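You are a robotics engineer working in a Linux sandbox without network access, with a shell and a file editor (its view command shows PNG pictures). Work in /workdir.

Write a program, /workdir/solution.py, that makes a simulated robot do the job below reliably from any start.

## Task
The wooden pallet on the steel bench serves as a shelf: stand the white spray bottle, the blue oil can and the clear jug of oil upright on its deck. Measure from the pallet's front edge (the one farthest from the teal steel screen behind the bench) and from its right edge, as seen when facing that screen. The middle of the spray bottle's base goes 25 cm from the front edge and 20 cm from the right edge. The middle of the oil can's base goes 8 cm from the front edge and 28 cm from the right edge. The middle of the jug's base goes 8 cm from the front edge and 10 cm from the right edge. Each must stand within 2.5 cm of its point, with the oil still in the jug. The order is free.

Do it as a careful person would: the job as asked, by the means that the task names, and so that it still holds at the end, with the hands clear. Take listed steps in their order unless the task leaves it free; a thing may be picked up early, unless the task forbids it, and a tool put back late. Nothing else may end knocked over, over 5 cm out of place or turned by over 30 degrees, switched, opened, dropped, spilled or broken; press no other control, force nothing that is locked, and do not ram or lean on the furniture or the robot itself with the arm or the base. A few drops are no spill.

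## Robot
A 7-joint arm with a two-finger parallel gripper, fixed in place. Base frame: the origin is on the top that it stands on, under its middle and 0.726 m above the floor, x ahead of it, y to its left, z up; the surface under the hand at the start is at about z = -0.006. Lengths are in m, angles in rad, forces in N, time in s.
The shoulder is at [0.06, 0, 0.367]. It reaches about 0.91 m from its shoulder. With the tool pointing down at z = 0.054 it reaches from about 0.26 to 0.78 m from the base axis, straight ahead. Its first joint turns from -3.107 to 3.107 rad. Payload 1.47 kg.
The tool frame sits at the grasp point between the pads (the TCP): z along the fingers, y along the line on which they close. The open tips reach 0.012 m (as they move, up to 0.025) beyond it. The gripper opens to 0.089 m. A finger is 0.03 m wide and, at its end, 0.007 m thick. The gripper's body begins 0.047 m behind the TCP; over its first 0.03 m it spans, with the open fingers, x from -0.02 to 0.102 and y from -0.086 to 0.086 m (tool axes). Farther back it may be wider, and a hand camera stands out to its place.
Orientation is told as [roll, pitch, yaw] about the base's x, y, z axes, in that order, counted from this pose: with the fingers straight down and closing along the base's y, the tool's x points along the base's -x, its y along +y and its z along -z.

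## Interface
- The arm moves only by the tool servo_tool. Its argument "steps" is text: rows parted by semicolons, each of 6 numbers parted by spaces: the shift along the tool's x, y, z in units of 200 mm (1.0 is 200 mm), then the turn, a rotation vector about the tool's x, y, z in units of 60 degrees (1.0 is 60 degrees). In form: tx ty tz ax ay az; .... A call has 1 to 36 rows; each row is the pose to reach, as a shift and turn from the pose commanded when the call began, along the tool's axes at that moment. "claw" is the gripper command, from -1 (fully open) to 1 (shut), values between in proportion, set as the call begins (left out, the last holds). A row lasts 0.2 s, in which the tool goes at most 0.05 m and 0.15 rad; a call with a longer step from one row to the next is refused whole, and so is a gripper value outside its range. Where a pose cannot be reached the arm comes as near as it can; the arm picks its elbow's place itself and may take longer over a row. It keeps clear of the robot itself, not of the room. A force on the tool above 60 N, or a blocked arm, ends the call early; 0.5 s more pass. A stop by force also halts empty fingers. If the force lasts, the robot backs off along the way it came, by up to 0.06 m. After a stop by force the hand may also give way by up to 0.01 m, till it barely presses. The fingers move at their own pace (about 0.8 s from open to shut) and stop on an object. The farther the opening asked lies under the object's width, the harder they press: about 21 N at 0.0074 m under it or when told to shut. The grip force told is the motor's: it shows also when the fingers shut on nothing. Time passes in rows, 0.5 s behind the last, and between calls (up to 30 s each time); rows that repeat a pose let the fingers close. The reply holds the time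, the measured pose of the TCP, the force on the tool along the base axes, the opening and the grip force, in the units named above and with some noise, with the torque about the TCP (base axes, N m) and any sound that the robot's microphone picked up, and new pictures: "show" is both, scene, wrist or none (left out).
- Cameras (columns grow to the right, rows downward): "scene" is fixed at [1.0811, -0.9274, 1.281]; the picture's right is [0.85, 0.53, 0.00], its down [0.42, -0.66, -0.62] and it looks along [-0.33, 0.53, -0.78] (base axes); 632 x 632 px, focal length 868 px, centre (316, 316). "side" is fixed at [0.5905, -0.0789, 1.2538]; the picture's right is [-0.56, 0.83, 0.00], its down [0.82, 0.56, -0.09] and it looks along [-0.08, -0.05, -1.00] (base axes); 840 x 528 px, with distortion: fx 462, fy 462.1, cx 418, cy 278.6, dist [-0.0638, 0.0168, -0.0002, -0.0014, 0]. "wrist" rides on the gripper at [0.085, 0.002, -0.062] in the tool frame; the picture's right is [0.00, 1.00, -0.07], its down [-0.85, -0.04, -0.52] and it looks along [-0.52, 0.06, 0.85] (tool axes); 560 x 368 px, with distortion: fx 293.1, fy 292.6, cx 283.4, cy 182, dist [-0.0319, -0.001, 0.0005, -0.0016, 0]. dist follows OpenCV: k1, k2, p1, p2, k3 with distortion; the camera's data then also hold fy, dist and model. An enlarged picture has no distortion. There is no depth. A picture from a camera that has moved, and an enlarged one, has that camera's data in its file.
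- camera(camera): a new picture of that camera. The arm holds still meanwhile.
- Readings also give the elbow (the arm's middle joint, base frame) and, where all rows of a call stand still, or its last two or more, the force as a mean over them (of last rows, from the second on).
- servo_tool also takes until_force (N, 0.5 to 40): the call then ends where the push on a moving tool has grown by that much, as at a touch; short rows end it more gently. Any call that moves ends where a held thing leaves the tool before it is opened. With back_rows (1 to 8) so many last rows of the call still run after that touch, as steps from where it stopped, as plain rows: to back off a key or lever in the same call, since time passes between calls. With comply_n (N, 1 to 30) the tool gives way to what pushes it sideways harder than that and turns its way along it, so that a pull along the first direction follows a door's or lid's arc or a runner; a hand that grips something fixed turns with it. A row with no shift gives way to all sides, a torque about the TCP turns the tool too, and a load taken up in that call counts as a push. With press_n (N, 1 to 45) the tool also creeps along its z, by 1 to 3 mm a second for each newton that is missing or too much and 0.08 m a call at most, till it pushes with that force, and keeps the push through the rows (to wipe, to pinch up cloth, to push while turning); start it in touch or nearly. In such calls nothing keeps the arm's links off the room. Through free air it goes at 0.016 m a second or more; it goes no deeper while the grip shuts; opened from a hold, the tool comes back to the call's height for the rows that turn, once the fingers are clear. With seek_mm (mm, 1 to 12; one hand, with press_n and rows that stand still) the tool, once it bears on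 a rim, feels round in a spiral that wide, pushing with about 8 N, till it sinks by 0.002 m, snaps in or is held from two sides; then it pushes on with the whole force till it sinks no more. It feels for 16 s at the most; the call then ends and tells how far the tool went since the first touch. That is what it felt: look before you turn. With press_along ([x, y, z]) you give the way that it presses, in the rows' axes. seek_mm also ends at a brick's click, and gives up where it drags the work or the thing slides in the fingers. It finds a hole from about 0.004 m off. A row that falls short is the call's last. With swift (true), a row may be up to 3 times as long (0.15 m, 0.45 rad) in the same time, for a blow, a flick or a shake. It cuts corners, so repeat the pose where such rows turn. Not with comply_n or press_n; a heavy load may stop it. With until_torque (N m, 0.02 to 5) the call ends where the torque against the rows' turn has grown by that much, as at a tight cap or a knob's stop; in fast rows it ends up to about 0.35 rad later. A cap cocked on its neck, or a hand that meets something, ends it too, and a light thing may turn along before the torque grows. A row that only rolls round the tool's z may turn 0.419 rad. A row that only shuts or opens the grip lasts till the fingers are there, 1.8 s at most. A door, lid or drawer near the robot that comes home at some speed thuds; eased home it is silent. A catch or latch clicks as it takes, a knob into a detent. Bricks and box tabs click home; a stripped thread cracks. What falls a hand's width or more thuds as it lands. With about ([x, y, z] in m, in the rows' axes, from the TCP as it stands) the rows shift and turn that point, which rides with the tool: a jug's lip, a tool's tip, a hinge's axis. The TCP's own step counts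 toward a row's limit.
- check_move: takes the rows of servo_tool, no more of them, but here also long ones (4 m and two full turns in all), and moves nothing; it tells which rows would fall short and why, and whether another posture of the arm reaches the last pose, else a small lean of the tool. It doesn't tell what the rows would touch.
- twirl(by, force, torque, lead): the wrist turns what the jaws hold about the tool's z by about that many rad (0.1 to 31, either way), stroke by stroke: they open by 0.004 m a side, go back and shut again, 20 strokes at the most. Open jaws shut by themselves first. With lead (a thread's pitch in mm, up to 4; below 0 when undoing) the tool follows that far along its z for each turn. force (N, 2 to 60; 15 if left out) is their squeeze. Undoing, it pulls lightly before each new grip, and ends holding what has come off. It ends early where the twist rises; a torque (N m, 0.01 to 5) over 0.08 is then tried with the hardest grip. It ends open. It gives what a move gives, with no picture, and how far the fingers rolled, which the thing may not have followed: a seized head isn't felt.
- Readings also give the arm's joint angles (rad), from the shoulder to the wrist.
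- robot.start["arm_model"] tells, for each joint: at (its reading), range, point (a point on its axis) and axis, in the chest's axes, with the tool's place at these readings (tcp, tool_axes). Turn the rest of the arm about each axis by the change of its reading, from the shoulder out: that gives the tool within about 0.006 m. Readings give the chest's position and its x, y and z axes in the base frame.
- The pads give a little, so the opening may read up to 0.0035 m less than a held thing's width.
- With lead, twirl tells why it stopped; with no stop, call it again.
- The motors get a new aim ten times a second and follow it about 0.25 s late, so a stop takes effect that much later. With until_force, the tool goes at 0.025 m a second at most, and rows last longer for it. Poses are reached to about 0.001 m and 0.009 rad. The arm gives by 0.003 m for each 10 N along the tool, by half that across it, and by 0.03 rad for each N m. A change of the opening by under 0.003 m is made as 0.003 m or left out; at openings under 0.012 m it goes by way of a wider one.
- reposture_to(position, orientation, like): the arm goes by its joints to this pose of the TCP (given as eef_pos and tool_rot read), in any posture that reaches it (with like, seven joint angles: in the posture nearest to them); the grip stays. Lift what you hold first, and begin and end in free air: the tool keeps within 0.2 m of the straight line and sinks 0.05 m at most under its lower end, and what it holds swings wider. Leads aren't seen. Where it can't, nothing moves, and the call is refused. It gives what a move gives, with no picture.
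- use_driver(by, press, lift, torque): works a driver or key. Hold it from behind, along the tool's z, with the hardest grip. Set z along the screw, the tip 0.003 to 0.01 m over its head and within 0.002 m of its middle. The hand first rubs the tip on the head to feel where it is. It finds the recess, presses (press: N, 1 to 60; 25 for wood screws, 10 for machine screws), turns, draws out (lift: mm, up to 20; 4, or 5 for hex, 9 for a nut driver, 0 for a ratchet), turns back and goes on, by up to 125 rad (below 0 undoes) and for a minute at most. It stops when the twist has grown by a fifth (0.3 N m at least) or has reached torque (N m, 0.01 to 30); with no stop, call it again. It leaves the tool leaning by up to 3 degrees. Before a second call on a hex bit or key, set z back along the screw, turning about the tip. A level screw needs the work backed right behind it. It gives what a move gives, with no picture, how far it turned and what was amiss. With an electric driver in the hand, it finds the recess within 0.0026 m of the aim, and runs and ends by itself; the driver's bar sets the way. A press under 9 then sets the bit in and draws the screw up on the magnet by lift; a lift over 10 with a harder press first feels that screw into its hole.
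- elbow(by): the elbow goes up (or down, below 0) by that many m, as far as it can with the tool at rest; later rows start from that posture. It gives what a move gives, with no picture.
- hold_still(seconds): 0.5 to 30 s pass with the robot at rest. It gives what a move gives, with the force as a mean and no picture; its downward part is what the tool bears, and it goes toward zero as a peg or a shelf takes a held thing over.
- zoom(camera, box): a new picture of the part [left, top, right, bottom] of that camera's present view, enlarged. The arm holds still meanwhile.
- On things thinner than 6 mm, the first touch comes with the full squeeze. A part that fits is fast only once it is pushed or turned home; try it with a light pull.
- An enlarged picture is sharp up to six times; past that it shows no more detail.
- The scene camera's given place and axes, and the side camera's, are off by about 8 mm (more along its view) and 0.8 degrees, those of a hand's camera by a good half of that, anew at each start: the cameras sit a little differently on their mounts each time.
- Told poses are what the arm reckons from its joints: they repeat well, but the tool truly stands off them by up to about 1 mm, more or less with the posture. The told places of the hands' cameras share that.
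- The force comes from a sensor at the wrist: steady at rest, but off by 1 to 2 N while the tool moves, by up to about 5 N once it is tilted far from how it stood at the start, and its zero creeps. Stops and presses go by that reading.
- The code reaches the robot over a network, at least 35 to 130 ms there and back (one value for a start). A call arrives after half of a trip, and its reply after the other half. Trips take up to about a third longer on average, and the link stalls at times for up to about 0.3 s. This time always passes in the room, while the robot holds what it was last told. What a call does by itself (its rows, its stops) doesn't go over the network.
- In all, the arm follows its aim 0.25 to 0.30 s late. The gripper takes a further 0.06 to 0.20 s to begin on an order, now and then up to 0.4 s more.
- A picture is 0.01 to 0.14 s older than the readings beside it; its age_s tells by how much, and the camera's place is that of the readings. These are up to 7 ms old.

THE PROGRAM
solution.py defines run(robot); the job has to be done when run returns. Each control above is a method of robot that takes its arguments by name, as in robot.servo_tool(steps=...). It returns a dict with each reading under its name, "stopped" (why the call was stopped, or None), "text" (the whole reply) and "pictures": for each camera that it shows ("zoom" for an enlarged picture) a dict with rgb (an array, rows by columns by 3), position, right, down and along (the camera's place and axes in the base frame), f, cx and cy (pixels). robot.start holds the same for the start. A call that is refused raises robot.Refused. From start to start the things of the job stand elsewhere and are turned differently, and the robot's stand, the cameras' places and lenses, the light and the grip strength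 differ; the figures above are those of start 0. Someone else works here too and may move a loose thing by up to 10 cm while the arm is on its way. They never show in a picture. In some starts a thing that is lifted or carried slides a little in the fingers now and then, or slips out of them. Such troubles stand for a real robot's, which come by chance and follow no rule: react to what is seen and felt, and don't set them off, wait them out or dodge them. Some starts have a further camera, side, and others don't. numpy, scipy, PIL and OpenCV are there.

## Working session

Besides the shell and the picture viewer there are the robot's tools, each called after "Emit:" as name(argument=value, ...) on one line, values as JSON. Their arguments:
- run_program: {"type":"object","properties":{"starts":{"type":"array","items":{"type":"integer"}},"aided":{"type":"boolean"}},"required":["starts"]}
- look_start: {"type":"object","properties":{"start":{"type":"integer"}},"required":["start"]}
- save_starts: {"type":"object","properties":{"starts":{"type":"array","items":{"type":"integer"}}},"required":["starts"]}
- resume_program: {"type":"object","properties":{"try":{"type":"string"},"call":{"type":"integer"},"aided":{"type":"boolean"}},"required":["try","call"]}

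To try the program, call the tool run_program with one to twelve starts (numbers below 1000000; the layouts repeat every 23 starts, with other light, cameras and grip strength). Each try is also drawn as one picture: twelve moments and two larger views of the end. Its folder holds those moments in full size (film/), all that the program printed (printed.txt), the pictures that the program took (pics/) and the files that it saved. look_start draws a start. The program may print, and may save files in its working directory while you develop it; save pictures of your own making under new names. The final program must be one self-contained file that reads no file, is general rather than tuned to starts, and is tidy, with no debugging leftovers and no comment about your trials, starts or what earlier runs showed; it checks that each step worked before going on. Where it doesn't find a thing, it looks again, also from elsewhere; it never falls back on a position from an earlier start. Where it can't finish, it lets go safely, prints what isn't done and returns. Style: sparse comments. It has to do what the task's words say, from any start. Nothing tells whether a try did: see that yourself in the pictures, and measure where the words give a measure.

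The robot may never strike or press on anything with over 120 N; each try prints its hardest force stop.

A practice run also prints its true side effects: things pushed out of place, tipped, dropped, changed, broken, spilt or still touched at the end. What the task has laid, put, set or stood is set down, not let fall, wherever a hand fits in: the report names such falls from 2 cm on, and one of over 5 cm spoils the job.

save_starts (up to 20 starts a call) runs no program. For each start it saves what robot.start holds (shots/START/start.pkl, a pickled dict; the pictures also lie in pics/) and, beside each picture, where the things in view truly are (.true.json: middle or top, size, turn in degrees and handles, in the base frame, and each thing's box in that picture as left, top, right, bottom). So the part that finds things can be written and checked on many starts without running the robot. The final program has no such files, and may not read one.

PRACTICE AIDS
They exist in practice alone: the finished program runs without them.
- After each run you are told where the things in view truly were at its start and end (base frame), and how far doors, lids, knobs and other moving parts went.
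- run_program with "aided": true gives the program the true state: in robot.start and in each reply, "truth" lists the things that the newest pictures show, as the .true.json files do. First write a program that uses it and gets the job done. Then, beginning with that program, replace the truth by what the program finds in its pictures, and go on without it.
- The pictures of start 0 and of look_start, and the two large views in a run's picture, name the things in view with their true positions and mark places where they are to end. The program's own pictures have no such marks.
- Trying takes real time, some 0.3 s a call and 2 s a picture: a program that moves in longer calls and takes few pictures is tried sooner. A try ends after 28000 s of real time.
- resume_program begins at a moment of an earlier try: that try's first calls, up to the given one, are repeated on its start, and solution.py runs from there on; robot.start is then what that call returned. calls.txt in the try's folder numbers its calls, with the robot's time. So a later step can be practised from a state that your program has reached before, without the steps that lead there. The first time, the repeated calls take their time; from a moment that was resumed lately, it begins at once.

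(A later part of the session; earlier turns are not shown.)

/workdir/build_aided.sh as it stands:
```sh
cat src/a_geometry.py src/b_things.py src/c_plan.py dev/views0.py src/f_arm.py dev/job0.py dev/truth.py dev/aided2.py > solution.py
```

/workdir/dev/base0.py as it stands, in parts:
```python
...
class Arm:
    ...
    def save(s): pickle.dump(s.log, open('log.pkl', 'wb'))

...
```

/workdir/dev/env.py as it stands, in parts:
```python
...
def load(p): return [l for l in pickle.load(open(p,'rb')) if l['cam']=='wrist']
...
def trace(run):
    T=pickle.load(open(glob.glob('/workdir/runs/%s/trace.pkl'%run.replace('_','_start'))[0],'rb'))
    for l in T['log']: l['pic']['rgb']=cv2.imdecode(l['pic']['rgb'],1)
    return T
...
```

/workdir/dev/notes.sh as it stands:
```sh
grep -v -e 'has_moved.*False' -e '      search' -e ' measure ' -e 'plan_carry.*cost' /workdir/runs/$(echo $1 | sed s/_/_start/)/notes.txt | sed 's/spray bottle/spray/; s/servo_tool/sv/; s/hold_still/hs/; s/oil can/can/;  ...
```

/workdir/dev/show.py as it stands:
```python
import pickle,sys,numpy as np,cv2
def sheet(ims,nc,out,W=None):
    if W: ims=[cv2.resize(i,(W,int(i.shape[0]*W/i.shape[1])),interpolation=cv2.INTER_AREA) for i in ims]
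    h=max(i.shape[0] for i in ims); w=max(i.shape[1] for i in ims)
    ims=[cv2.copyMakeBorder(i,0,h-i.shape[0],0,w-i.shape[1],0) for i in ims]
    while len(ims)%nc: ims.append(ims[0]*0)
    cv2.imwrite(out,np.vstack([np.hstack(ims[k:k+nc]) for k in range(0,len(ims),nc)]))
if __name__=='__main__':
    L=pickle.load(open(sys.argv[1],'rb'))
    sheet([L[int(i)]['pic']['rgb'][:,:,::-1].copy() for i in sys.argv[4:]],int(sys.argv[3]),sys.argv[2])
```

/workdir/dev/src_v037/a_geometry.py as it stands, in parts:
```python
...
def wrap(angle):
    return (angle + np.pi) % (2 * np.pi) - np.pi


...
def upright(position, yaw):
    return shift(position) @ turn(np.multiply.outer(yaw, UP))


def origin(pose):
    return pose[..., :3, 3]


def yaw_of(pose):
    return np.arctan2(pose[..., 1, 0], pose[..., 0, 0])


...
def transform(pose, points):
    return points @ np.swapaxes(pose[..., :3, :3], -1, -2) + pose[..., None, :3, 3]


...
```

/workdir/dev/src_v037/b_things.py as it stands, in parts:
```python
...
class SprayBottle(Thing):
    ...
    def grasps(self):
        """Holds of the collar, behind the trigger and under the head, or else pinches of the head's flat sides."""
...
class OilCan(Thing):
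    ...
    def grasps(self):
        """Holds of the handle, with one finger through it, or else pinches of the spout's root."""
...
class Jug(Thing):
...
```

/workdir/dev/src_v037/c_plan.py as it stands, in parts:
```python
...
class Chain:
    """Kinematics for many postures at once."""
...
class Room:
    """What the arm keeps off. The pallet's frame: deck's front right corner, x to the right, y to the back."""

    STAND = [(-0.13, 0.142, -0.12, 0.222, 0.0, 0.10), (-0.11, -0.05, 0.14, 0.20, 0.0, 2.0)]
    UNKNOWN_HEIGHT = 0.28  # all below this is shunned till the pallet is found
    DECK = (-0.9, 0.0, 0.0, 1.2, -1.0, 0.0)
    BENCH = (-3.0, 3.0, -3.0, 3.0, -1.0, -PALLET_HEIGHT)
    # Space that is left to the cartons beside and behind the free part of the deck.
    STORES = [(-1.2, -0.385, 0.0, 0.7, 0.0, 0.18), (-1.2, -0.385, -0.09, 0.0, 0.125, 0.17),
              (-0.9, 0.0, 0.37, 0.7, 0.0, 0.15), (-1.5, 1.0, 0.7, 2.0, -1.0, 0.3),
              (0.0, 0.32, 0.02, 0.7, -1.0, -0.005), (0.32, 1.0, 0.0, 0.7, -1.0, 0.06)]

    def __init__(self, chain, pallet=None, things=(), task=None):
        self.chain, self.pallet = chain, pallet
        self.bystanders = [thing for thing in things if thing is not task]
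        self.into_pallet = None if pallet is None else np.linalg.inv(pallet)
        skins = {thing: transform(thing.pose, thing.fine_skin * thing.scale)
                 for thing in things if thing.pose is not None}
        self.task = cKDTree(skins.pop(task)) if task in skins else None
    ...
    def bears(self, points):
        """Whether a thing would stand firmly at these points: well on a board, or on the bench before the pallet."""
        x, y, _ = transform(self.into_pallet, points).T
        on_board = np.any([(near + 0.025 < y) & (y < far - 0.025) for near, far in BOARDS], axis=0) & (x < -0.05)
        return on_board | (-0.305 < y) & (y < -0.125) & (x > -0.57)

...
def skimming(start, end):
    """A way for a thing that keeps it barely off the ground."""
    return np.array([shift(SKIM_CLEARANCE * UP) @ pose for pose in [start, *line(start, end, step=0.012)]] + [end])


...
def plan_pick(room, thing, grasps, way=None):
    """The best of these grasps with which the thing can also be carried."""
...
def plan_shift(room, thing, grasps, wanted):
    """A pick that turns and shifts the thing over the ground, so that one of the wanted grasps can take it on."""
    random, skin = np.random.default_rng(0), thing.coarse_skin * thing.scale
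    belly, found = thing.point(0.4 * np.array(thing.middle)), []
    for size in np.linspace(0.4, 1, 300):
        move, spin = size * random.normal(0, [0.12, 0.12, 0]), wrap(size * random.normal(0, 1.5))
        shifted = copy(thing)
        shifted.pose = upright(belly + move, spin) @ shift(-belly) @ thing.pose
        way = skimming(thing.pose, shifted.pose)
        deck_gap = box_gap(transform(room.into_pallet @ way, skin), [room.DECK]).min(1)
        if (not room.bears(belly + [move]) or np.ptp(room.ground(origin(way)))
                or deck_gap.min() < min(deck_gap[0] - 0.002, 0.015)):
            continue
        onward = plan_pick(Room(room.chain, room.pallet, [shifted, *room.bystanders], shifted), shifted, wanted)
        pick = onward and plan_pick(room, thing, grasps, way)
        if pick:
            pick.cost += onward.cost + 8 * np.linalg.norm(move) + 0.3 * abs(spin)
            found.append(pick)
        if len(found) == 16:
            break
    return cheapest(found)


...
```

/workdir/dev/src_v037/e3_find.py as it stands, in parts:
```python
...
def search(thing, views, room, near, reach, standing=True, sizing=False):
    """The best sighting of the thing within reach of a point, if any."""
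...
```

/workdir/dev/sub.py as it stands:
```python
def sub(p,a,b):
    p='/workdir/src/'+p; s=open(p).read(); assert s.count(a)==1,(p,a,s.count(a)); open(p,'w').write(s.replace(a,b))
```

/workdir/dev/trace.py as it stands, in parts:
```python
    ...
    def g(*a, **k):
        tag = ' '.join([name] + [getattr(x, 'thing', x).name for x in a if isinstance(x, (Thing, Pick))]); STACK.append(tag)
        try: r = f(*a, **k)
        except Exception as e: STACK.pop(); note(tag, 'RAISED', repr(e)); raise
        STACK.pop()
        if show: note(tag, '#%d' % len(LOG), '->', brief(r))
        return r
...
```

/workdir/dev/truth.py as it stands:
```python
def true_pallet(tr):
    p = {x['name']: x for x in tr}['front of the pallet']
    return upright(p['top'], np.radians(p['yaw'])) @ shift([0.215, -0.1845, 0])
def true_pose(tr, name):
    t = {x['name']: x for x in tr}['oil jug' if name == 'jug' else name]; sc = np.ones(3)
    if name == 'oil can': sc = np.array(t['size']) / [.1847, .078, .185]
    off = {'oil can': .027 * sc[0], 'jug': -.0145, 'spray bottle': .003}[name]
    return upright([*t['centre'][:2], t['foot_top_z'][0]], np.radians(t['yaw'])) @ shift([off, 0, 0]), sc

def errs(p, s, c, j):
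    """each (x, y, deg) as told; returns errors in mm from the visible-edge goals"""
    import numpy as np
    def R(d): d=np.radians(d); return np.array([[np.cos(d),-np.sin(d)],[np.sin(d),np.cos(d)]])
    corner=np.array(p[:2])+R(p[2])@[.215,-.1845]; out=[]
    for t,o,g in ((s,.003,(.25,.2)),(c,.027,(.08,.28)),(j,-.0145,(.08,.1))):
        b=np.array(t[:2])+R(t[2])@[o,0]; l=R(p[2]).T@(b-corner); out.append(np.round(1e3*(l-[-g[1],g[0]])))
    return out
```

View /workdir/runs/037_start1029/film.png

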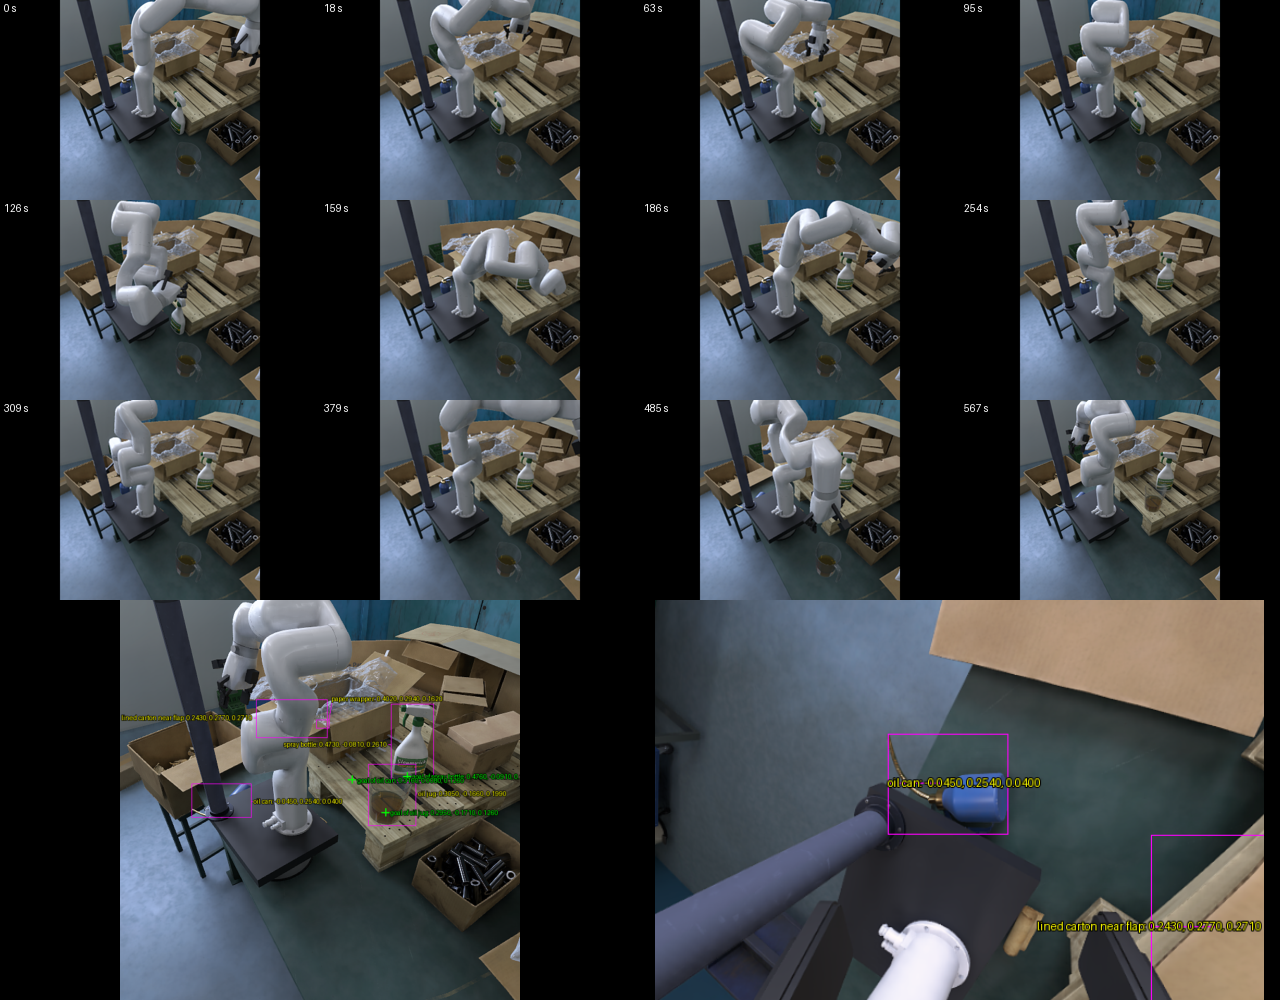

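```bash
cd /workdir && cat > dev/cans.py <<'E'
import glob,re,sys,numpy as np
def vec(s): return np.array([float(x) for x in re.split('[, ]+',s.strip()) if x])
for f in sorted(glob.glob('runs/%s/notes.txt'%sys.argv[1])):
    L=open(f).read().split('\n'); out=[]
    for l in L:
        m=re.search(r'plan (spray bottle|oil can|jug) #\d+ -> cost',l)
        if m:
            v=re.findall(r'\[([^\]]*)\]',l); g=vec(v[0]); n=m.group(1)[0]
            out.append(dict(k={'s':'B' if g[2]<.22 else 'Bhead','o':'Ch' if g[0]>.03 else 'Cs','j':'J'}[n]+'~'*('ASIDE' in l),ev='',p=[]))
        elif out and re.search(r'carry \S.* servo',l): out[-1]['p'].append((float(l.split()[0]),vec(re.findall(r'\[([^\]]*)\]',l)[0])))
        elif out and 'left the hand' in l:
            p=out[-1]['p']; out[-1]['ev']+='!LOST(dz%.0f,t%.1f)'%((p[1][1]-p[0][1])[2]*1e3,p[1][0]-p[0][0])
        elif out and 'HEARD' in l: out[-1]['ev']+='!'+l.split()[-1]
    if any(o['ev'] or o['k'].startswith('Cs') for o in out):
        n=int(f.split('start')[1].split('/')[0]); print(f.split('/')[1],'L%d'%(n%23),' '.join(o['k']+o['ev'] for o in out if o['p']))
E
python3 dev/cans.py '0*'
```

```text
012_start4 L4 Bhead Bhead!LOST(dz133,t1.8) Bhead Cs J
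012_start713 L0 Bhead Cs J
013_start713 L0 B!thud Bhead!thud!LOST(dz160,t2.8) B Bhead!LOST(dz42,t1.7) Bhead!LOST(dz161,t4.6) Cs J
014_start6 L6 B Cs J
014_start713 L0 B Cs!LOST(dz52,t2.3) Cs J
015_start1000 L11 B Cs J
015_start1001 L12 B Cs J
015_start1002 L13 B Cs Cs J
015_start1003 L14 B Cs J
015_start1004 L15 B Cs J
015_start1005 L16 B Cs J
015_start1006 L17 B Cs J
015_start1007 L18 B Cs J
016_start1003 L14 B B B B Cs!thud!LOST(dz160,t3.9) Cs!LOST(dz64,t3.5) J
018_start1008 L19 B Cs!LOST(dz38,t2.6) Ch J
018_start1014 L2 B!thud
021_start1018 L6 B Cs J
021_start1020 L8 B Cs!LOST(dz150,t2.0) J
021_start1022 L10 B Cs J
022_start1020 L8 B Cs~ Ch J
022_start1025 L13 B Cs~ Ch J
022_start1029 L17 B B Cs~ Ch J
022_start1031 L19 B Cs~ Ch J
022_start1037 L2 B Cs~ Ch J
022_start1041 L6 B Cs~ Ch J J
022_start1045 L10 B Cs~ Ch J
023_start1013 L1 B Cs~ Cs!LOST(dz116,t11.1) Cs Ch J
025_start1036 L1 B Cs~ Cs Ch J
025_start1059 L1 B Cs~ Ch J
025_start1082 L1 B Cs~ Cs~ Ch J
026_start2302 L2 B Cs~ Ch J
026_start2306 L6 B B Cs~ Ch J
026_start2308 L8 B Cs~ Ch J
026_start2310 L10 B B Cs~ Ch J
027_start2313 L13 B Cs~ Ch J
027_start2317 L17 B Cs J
027_start2319 L19 B B Cs~ Ch J
037_start1029 L17 B Cs!LOST(dz109,t1.3) Cs!LOST(dz168,t1.7) Cs!thud!LOST(dz220,t2.2) J
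037_start2319 L19 B Cs~ Ch!LOST(dz43,t1.8) Cs~ Ch J
```

```bash
cd /workdir && ls shots/17/pics; python3 - <<'E'
import json,glob
seen={}
for f in glob.glob('shots/17/pics/*.true.json'):
    d=json.load(open(f))
    for t in (d if isinstance(d,list) else d['things']):
        if 'sleeve' not in t['name'] and t['name']!='paper wrapper': seen[t['name']]={k:v for k,v in t.items() if k in('centre','size','yaw','foot_top_z','top','pivot')}
for k,v in seen.items(): print(k,v)
E
ls runs/037_start1029/pics | grep png | tr '\n' ' '
```

```text
000_scene.json
000_scene.png
000_scene.true.json
000_side.json
000_side.png
000_side.true.json
000_wrist.json
000_wrist.png
000_wrist.true.json
spray bottle {'centre': [0.181, -0.162, 0.131], 'size': [0.111, 0.058, 0.27], 'yaw': -97.0, 'foot_top_z': [-0.004, 0.266]}
front of the pallet {'top': [0.408, -0.063, 0.126], 'size': [0.26, 0.32], 'yaw': -97.0}
oil can {'centre': [0.075, 0.356, 0.083], 'size': [0.173, 0.082, 0.173], 'yaw': -2.0, 'foot_top_z': [-0.004, 0.169]}
oil jug {'centre': [0.04, -0.405, 0.069], 'size': [0.173, 0.12, 0.145], 'yaw': -97.0, 'foot_top_z': [-0.004, 0.141]}
lined carton right flap {'centre': [0.464, 0.119, 0.233], 'pivot': [0.464, 0.131, 0.282]}
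lined carton near flap {'centre': [0.243, 0.277, 0.271], 'pivot': [0.3, 0.276, 0.277]}
plastic liner bag {'centre': [0.45, 0.302, 0.28]}
000_scene.png 000_side.png 000_wrist.png 003_wrist.png 005_wrist.png 007_wrist.png 010_wrist.png 012_wrist.png 018_zoom.png 021_zoom.png 023_zoom.png 027_wrist.png 029_wrist.png 036_wrist.png 039_wrist.png 044_zoom.png 048_zoom.png 051_zoom.png 053_zoom.png 061_zoom.png 063_zoom.png 066_wrist.png 068_wrist.png 072_wrist.png 120_zoom.png 122_zoom.png 126_wrist.png 128_wrist.png 132_wrist.png 143_zoom.png 145_zoom.png 149_zoom.png 151_zoom.png 157_zoom.png 159_zoom.png 165_wrist.png 167_wrist.png 171_wrist.png 182_zoom.png 185_zoom.png 188_zoom.png 190_zoom.png 196_zoom.png 198_zoom.png 204_wrist.png 206_wrist.png 209_wrist.png 220_zoom.png 222_zoom.png 226_zoom.png 228_zoom.png 232_zoom.png 234_zoom.png 240_zoom.png 242_zoom.png 245_wrist.png 247_wrist.png 250_wrist.png 265_zoom.png 267_zoom.png 271_zoom.png 273_zoom.png 276_zoom.png 
```

```bash
cd /workdir && sh dev/notes.sh 022_1029 | grep -E 'plan can|search can' | cut -c1-120; cat dev/tmix.py; python3 -c "
from PIL import Image
W=Image.new('RGB',(1472,896))
W.paste(Image.open('shots/17/pics/000_scene.png'),(0,0)); W.paste(Image.open('shots/17/pics/000_side.png'),(632,0))
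W.paste(Image.open('runs/037_start1029/pics/126_wrist.png'),(632,528))
W.save('v/a.png')"
```

```text
 29.3 search can #8 -> at [ 0.1 0.357 -0.003] yaw -3 lean 0 s [1. 1.] q 0.62
 29.3 search can #8 -> at [ 0.096 0.348 -0.053] yaw -3 lean 2 s [1. 1.] q 0.63
 84.9 search can #16 -> at [ 0.099 0.355 -0.003] yaw -2 lean 0 s [0.94 1.05] q 0.88
 84.9 search can #16 -> at [ 0.099 0.353 -0.013] yaw -2 lean 1 s [1. 1.] q 0.57
 231.5 plan can #28 -> cost 15.49 [-0.01 0. 0.148] [ 0. 0. -1.] ASIDE
 300.0 search can #33 -> at [-0.024 0.377 -0.003] yaw 3 lean 0 s [0.93 1.05] q 0.89
 300.0 search can #33 -> at [-0.024 0.377 -0.003] yaw 3 lean 0 s [0.94 1.05] q 0.88
 300.0 plan can #33 -> cost 7.60 [0.058 0.005 0.062] [ 0. -0.766 -0.643]
 359.3 search can #38 -> at [0.31 0.012 0.127] yaw 175 lean 0 s [0.93 1.03] q 0.62
 359.3 search can #38 -> at [0.31 0.012 0.127] yaw 175 lean 0 s [0.93 1.05] q 0.61
 426.9 search can #47 -> at [0.31 0.012 0.127] yaw 175 lean 0 s [0.93 1.03] q 0.56
 426.9 search can #47 -> at [0.31 0.012 0.127] yaw 175 lean 1 s [0.93 1.03] q 0.58
import pickle,json,time,sys
exec(''.join(open(f).read() for f in sorted(__import__('glob').glob('/workdir/src/[a-g]*.py'))))
np.set_printoptions(precision=2,suppress=True,linewidth=190)
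L=pickle.load(open('/workdir/dev/layouts.pkl','rb')); ch=Chain(pickle.load(open('/workdir/shots/0/start.pkl','rb')))
class A: chain=ch
def mix(seed):
    r=np.random.default_rng(seed); job=Job.__new__(Job); job.arm=A; job.things=job.bottle,job.can,job.jug=SprayBottle(),OilCan(),Jug(); job.failed_grasps=[]
    pal,ps=L[r.integers(23)]; ip=np.linalg.inv(pal)
    while 1:
        base=upright(origin(ip)+r.normal(0,[.02,.02,0]),yaw_of(np.linalg.inv(L[r.integers(23)][0]))+r.normal(0,.04))
        job.pallet=P=np.linalg.inv(base)
        for t,(p,sc) in zip(job.things,ps):
            a=r.uniform(0,7); t.pose=P@upright(origin(ip@p)+.11*np.sqrt(r.random())*np.array([np.cos(a),np.sin(a),0]),yaw_of(ip@p)+r.normal(0,.08)); t.scale=sc
        ok=max(ch.distance(t.spot(P)) for t in job.things)<.9 and base[0,3]*0+box_gap(transform(base,np.array([[x,y,.05] for x in(-.13,.142) for y in (-.12,.222)])),[Room.DECK]).min()>0.0
        for t in job.things:
            sk=transform(t.pose,t.coarse_skin*t.scale); l=origin(base@t.pose)
            ok=ok and l[1]>-.335 and .19<ch.distance(origin(t.pose))<.94 and job.room(t).gap(sk,True).min()>.012 and box_gap(transform(base,sk),[Room.DECK]).min()>.006
        if ok: return job
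def play(job,out):
    for n in range(10):
        todo=[t for t in job.things if t.miss(job.pallet)>.001]
        if not todo: return True
        for t in job.things: t.measured=True
        for t in todo:
            p=job.plan(t)
            if p: break
            out.append(t.name[:3]+':-')
        if not p: return False
        t.tries+=1; g=p.grasp; out.append('%s:%.1f%s%s'%(t.name[:3],p.cost,'' if g.firm else 'w','' if p.way is None else 'S' if p.thing is t else 'H'))
        if p.thing is not t:
            pl=nearer_places(p.room,t)[0]; t.pose=pl@turn(-1.2*UP); continue
        if p.way is not None: t.pose=p.way[-1]; continue
        tool=t.pose@g.pose; before=t.pose@shift(g.back_off)@g.pose
        q,gap=p.room.follow(p.posture[None],line(ch.tool_pose(p.posture[None])[0],before)+line(before,tool),g.opening)
        c=plan_carry(p.room,t,q,[g],np.zeros(1))
        if not c: out.append('NOCARRY'); job.failed_grasps.append(g); continue
        t.pose=c.down@np.linalg.inv(g.pose)
    return False
if __name__=='__main__':
  for seed in eval(sys.argv[1]):
    job=mix(seed); ip=np.linalg.inv(job.pallet); out=[]; t0=time.time()
    d=' '.join(['base %s %.0f'%(origin(ip)[:2],np.degrees(yaw_of(ip)))]+['%s d%.2f'%(origin(ip@t.pose)[:2],ch.distance(origin(t.pose))) for t in job.things])
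    ok=play(job,out); print(seed,'OK' if ok else 'FAIL',*out,'%.0fs'%(time.time()-t0),'' if ok else d,flush=True)
```

View /workdir/v/a.png

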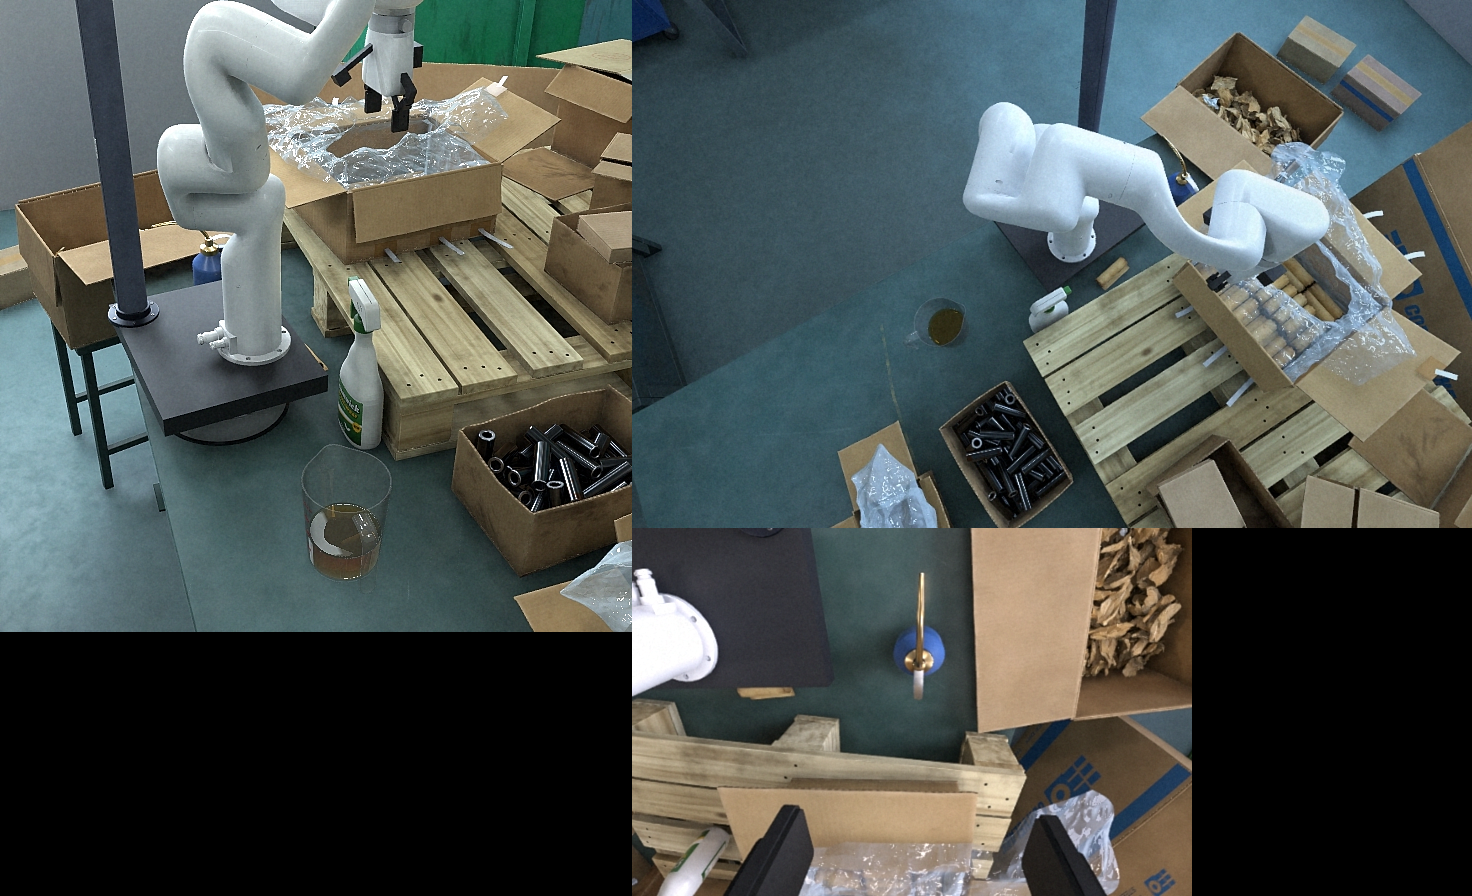

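```bash
cd /workdir && cat > dev/t17.py <<'E'
exec(open('dev/env.py').read())
import json
T=pickle.load(open('runs/037_start1029/trace.pkl','rb')); ch=Chain(T['start']); P=T['cal'][2]; ip=np.linalg.inv(P)
th=b,c,j=SprayBottle(),OilCan(),Jug()
for t,(p,s) in zip(th,T['log'][23]['things']): t.pose,t.scale=p,s
if __name__=='__main__':
  print('base',origin(ip),np.degrees(yaw_of(ip)),'can',origin(ip@c.pose),np.degrees(yaw_of(ip@c.pose)))
  L=pickle.load(open('dev/layouts.pkl','rb'))
  for k in range(23):
    seen={}
    for f in glob.glob('shots/%d/pics/*.true.json'%k):
        d=json.load(open(f))
        for t in (d if isinstance(d,list) else d['things']):
            if 'waste' in t['name']: seen[t['name']]=t
    i=np.linalg.inv(L[k][0])
    for n,t in seen.items(): print(k,n,transform(i,np.array([t['centre'],t.get('pivot',t['centre'])])).round(3).tolist(),t.get('size'))
  p0=c.pose
  for x,y in [(0.1,.355),(0.06,.355),(0.02,.355),(-.02,.36),(0.1,.32),(0.05,.31),(0.0,.31)]:
    row=[]
    for yaw in range(-180,180,30):
        c.pose=upright([x,y,p0[2,3]],np.radians(yaw))
        p=plan_pick(Room(ch,P,th,c),c,[g for g in c.grasps() if g.firm])
        row.append('%4.1f'%p.cost if p else '   -')
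    print(x,y,Room(ch,P).bears(origin(c.pose)[None]),*row,flush=True)
E
OMP_NUM_THREADS=1 python3 dev/t17.py
```

```text
base [-0.23 -0.23 -0.13] 96.23686662832478 can [-0.6  -0.17 -0.13] 94.45276859658134
0.1 0.355 [False] 10.1    -    -    -    -    -    -    -    -    -    -    -
0.06 0.355 [False]  7.4    -    -    -    -    -    -    -    -    -    -    -
0.02 0.355 [False]  8.1  9.0    -    -    -    -    -    -    -    -    -    -
-0.02 0.36 [False]  8.0  8.2    -    -    -    -  9.0    -    -    -    -  7.5
0.1 0.32 [ True]    -    -    -    -    -    -    -    -    -    -    -    -
0.05 0.31 [ True]  7.4  8.4    -    -    -    -    -    -    -    -    -    -
0.0 0.31 [ True]  7.5  7.8    -    -    -    -    -    -    -    -    -    -
```

```bash
cd /workdir && cat > dev/waste.py <<'E'
exec(open('dev/env.py').read())
import json
L=pickle.load(open('dev/layouts.pkl','rb'))
for f in sorted(glob.glob('runs/*/log.pkl')+glob.glob('runs/01*/trace.pkl')):
    d=pickle.load(open(f,'rb')); d=d['log'] if isinstance(d,dict) else d
    k=int(f.split('start')[1].split('/')[0])%23; i=np.linalg.inv(L[k][0])
    seen={t['name']:t for l in d for t in (l.get('truth') or []) if 'waste' in t['name']}
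    for n,t in seen.items(): print(f,k,n,transform(i,np.array([t['centre'],t.get('pivot',t['centre'])])).round(3).tolist(),t.get('size'))
for k in range(23):
    i=np.linalg.inv(L[k][0]); print(k,'base',origin(i)[:2],'%.0f'%np.degrees(yaw_of(i)),*['%s %.0f'%(origin(i@p)[:2],np.degrees(yaw_of(i@p))) for p,s in L[k][1]])
E
OMP_NUM_THREADS=1 python3 dev/waste.py; grep -n "def \|class " src/d_views.py
```

```text
runs/007_start16/log.pkl 16 waste carton right flap [[-0.769, -0.241, -0.104], [-0.861, -0.265, -0.114]] None
runs/013_start713/trace.pkl 0 waste carton right flap [[-0.768, -0.244, -0.104], [-0.86, -0.267, -0.114]] None
runs/014_start713/trace.pkl 0 waste carton right flap [[-0.768, -0.244, -0.104], [-0.86, -0.267, -0.114]] None
runs/016_start1003/trace.pkl 14 waste carton right flap [[-0.772, -0.237, -0.105], [-0.865, -0.259, -0.115]] None
0 base [ 0.41 -0.23] 180 [-0.16 -0.15] 4 [-0.47 -0.24] 87 [ 0.13 -0.29] -2
1 base [ 0.46 -0.2 ] 134 [-0.04 -0.32] 2 [-0.51 -0.22] 87 [ 0.12 -0.05] -4
2 base [ 0.54 -0.22] 142 [ 0.21 -0.1 ] 1 [-0.16 -0.1 ] 93 [ 0.07 -0.28] 2
3 base [ 0.48 -0.22] 131 [-0.04 -0.15] -0 [-0.26 -0.15] 85 [ 0.13 -0.28] -2
4 base [ 0.56 -0.23] 141 [-0.07 -0.05] 3 [-0.09 -0.17] 92 [ 0.33 -0.12] 5
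5 base [ 0.47 -0.2 ] -180 [ 0.12 -0.33] -1 [-0.24 -0.2 ] 92 [ 0.22 -0.21] 2
6 base [ 0.63 -0.17] 179 [ 0.1  -0.23] -2 [-0.04 -0.21] 86 [ 0.28 -0.1 ] -1
7 base [ 0.59 -0.23] 134 [ 0.18 -0.1 ] 5 [-0.09 -0.28] 87 [ 0.28 -0.23] 29
8 base [ 0.45 -0.24] 135 [ 0.02 -0.11] -4 [-0.16 -0.08] 85 [ 0.01 -0.24] -1
9 base [ 0.55 -0.25] 137 [ 0.   -0.21] -1 [-0.2  -0.18] 95 [ 0.22 -0.08] 4
10 base [ 0.56 -0.21] 134 [-0.03 -0.28] -1 [-0.19 -0.09] 87 [ 0.18 -0.14] -4
11 base [ 0.49 -0.25] -180 [ 0.12 -0.01] 0 [-0.03 -0.21] 86 [ 0.21 -0.3 ] -6
12 base [ 0.5  -0.23] 138 [-0.14 -0.17] -0 [-0.25 -0.27] 93 [ 0.03 -0.13] 6
13 base [ 0.3  -0.22] -134 [-0.32 -0.18] 1 [-0.52 -0.2 ] 84 [-0.14 -0.18] 4
14 base [ 0.47 -0.25] 135 [-0.12 -0.13] -5 [-0.32 -0.25] 86 [-0.04 -0.31] -2
15 base [ 0.49 -0.26] 131 [-0.07 -0.18] 5 [-0.34 -0.17] 85 [ 0.2  -0.05] -6
16 base [ 0.46 -0.26] 135 [ 0.06 -0.06] -3 [-0.35 -0.26] 89 [ 0.1  -0.18] -1
17 base [-0.23 -0.23] 97 [-0.09 -0.03] -0 [-0.59 -0.17] 95 [ 0.15 -0.14] -0
18 base [ 0.51 -0.24] 141 [ 0.07 -0.19] -4 [-0.15 -0.22] 89 [ 0.18 -0.07] -6
19 base [ 0.38 -0.22] -135 [-0.27 -0.26] 3 [-0.48 -0.18] 87 [-0.07 -0.09] -1
20 base [ 0.56 -0.25] 139 [-0.12 -0.04] 1 [-0.27 -0.26] 92 [ 0.23 -0.1 ] -3
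21 base [ 0.5  -0.22] -176 [-0.18 -0.05] 0 [-0.37 -0.22] 94 [ 0.25 -0.25] -2
22 base [ 0.49 -0.21] 133 [ 0.09 -0.31] -4 [-0.26 -0.2 ] 96 [ 0.12 -0.07] -6
5:def camera_pose(picture):
10:def sample(image, pixels, blending=cv2.INTER_LINEAR):
17:def blurred(image, sigma):
21:def tints(rgb):
27:def edge_field(rgb):
36:def colour_field(tint, leniency):
40:    def within(*margins):
52:class View:
53:    def __init__(self, picture, tool, opening):
76:    def adjust(self, correction, cast, leniency=0.0):
81:    def edge_match(self, edges, strokes, colour=None):
93:    def project(self, points):
97:    def rays(self, pixels):
100:    def on_level(self, pixels, height):
105:class Camera:
106:    def __init__(self, robot, arm):
112:    def adjust(self, views, leniency=0.0):
116:    def view(self, half_angle=None):
```

```bash
cd /workdir && python3 - <<'E'
exec(open('dev/sub.py').read())
sub('c_plan.py','''(0.32, 1.0, 0.0, 0.7, -1.0, 0.06)]''','''(0.32, 1.0, 0.0, 0.7, -1.0, 0.06),
              (-1.3, -0.655, -0.5, 0.0, -1.0, -0.08)]''')
sub('c_plan.py','(x > -0.57)','(x > -0.59)')
sub('c_plan.py','''    for size in np.linspace(0.4, 1, 300):
        move, spin = size * random.normal(0, [0.12, 0.12, 0]), wrap(size * random.normal(0, 1.5))
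''','''    for size in np.arange(0.4, 5, 0.002):
        move, spin = min(size, 1) * random.normal(0, [0.12, 0.12, 0]), wrap(size * random.normal(0, 1.5))
''')
sub('c_plan.py','''        if len(found) == 16:
''','''        if len(found) >= (16 if size < 1 else 4):
''')
E
cat > dev/t17b.py <<'E'
__name__='x'
exec(open('dev/t17.py').read())
for run in ('037_start1029','027_start2317','022_start1029'):
    T=pickle.load(open('runs/%s/trace.pkl'%run,'rb')); ch=Chain(T['start']); P=T['cal'][2]; ip=np.linalg.inv(P)
    l=[l for l in T['log'] if 'approach oil can' in l['tag']][0]
    for t,(p,s) in zip(th,l['things']): t.pose,t.scale=p,s
    t0=time.time(); g=c.grasps(); p=plan_shift(Room(ch,P,th,c),c,g,[x for x in g if x.firm])
    print(run,p and (p.cost,origin(p.way[-1]),origin(ip@p.way[-1]),np.degrees(yaw_of(p.way[-1])),p.grasp.pose[:3,2],p.posture),time.time()-t0)
E
OMP_NUM_THREADS=1 python3 dev/t17b.py
```

```text
037_start1029 (np.float64(15.465602907019289), array([ 0.01,  0.32, -0.  ]), array([-0.56, -0.25, -0.13]), np.float64(-142.9321013510301), array([ 0.,  0., -1.]), array([ 1.56, -0.42, -0.05,  2.24, -0.02,  1.32, -1.6 ])) 42.77541756629944
027_start2317 (np.float64(15.505313729549218), array([ 0.02,  0.32, -0.  ]), array([-0.56, -0.25, -0.13]), np.float64(-143.62208850110758), array([ 0.,  0., -1.]), array([ 1.55, -0.42, -0.05,  2.24, -0.02,  1.32, -1.59])) 38.91650080680847
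022_start1029 (np.float64(16.031425499948345), array([ 0.01,  0.32, -0.  ]), array([-0.56, -0.25, -0.13]), np.float64(-142.80238110686642), array([ 0.,  0., -1.]), array([ 1.56, -0.42, -0.05,  2.24, -0.02,  1.32, -1.6 ])) 39.24493169784546
```

```bash
cd /workdir && python3 - <<'E'
exec(open('dev/sub.py').read())
sub('c_plan.py','''can take it on."""
''','''can take it on."""
    if not plan_pick(room, thing, grasps, skimming(thing.pose, thing.pose)):
        return None
''')
E
(OMP_NUM_THREADS=1 timeout 560 python3 dev/tmix.py 'range(0,46,2)' > /tmp/a.txt &  OMP_NUM_THREADS=1 timeout 560 python3 dev/tmix.py 'range(1,46,2)' > /tmp/b.txt; wait); cat /tmp/a.txt /tmp/b.txt | wc -l; cat /tmp/a.txt /tmp/b.txt | grep -E 'FAIL|w|H' | sort -n; sh build.sh dev/trace.py
```

```text
46
0 OK spr:1.4 oil:2.1H oil:4.5 jug:0.6 23s 
1 OK spr:1.7 oil:11.7wS oil:2.4 jug:0.4 30s 
3 OK spr:1.9 oil:7.8wS oil:2.8 jug:0.6 22s 
6 OK spr:2.4 oil:7.6wS oil:2.2 jug:0.6 23s 
7 OK spr:1.1 oil:1.8H oil:2.7 jug:1.0 25s 
10 OK spr:2.9 oil:17.0wS oil:7.0 jug:1.2 40s 
11 OK spr:1.7 oil:7.0wS oil:2.0 jug:0.4 24s 
15 OK spr:1.2 oil:10.4wS oil:1.6 jug:1.0 24s 
17 OK spr:2.2 oil:14.8wS oil:9.3 jug:0.5 50s 
18 OK spr:1.2 oil:1.7H oil:2.4 jug:1.2 23s 
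19 OK spr:2.2 oil:15.2wS oil:4.1 jug:0.3 47s 
22 OK spr:2.9 oil:16.5wS oil:6.0 jug:0.6 85s 
23 OK spr:1.2 oil:2.0H oil:2.4 jug:1.2 19s 
24 OK spr:1.5 oil:7.7wS oil:2.4 jug:0.6 25s 
28 OK spr:1.2 oil:11.1wS oil:1.6 jug:1.5 27s 
34 OK spr:1.2 oil:2.2H oil:2.7 jug:1.3 23s 
35 OK spr:4.0 oil:7.3wS oil:1.9 jug:0.4 23s 
37 OK spr:1.4 oil:10.1wS oil:1.9 jug:1.3 25s 
39 OK spr:3.5 oil:11.4wS oil:2.0 jug:0.8 21s 
41 OK spr:1.2 oil:11.1wS oil:1.6 jug:1.4 26s 
43 OK spr:2.3 oil:7.9wS oil:2.2 jug:0.8 28s 
```

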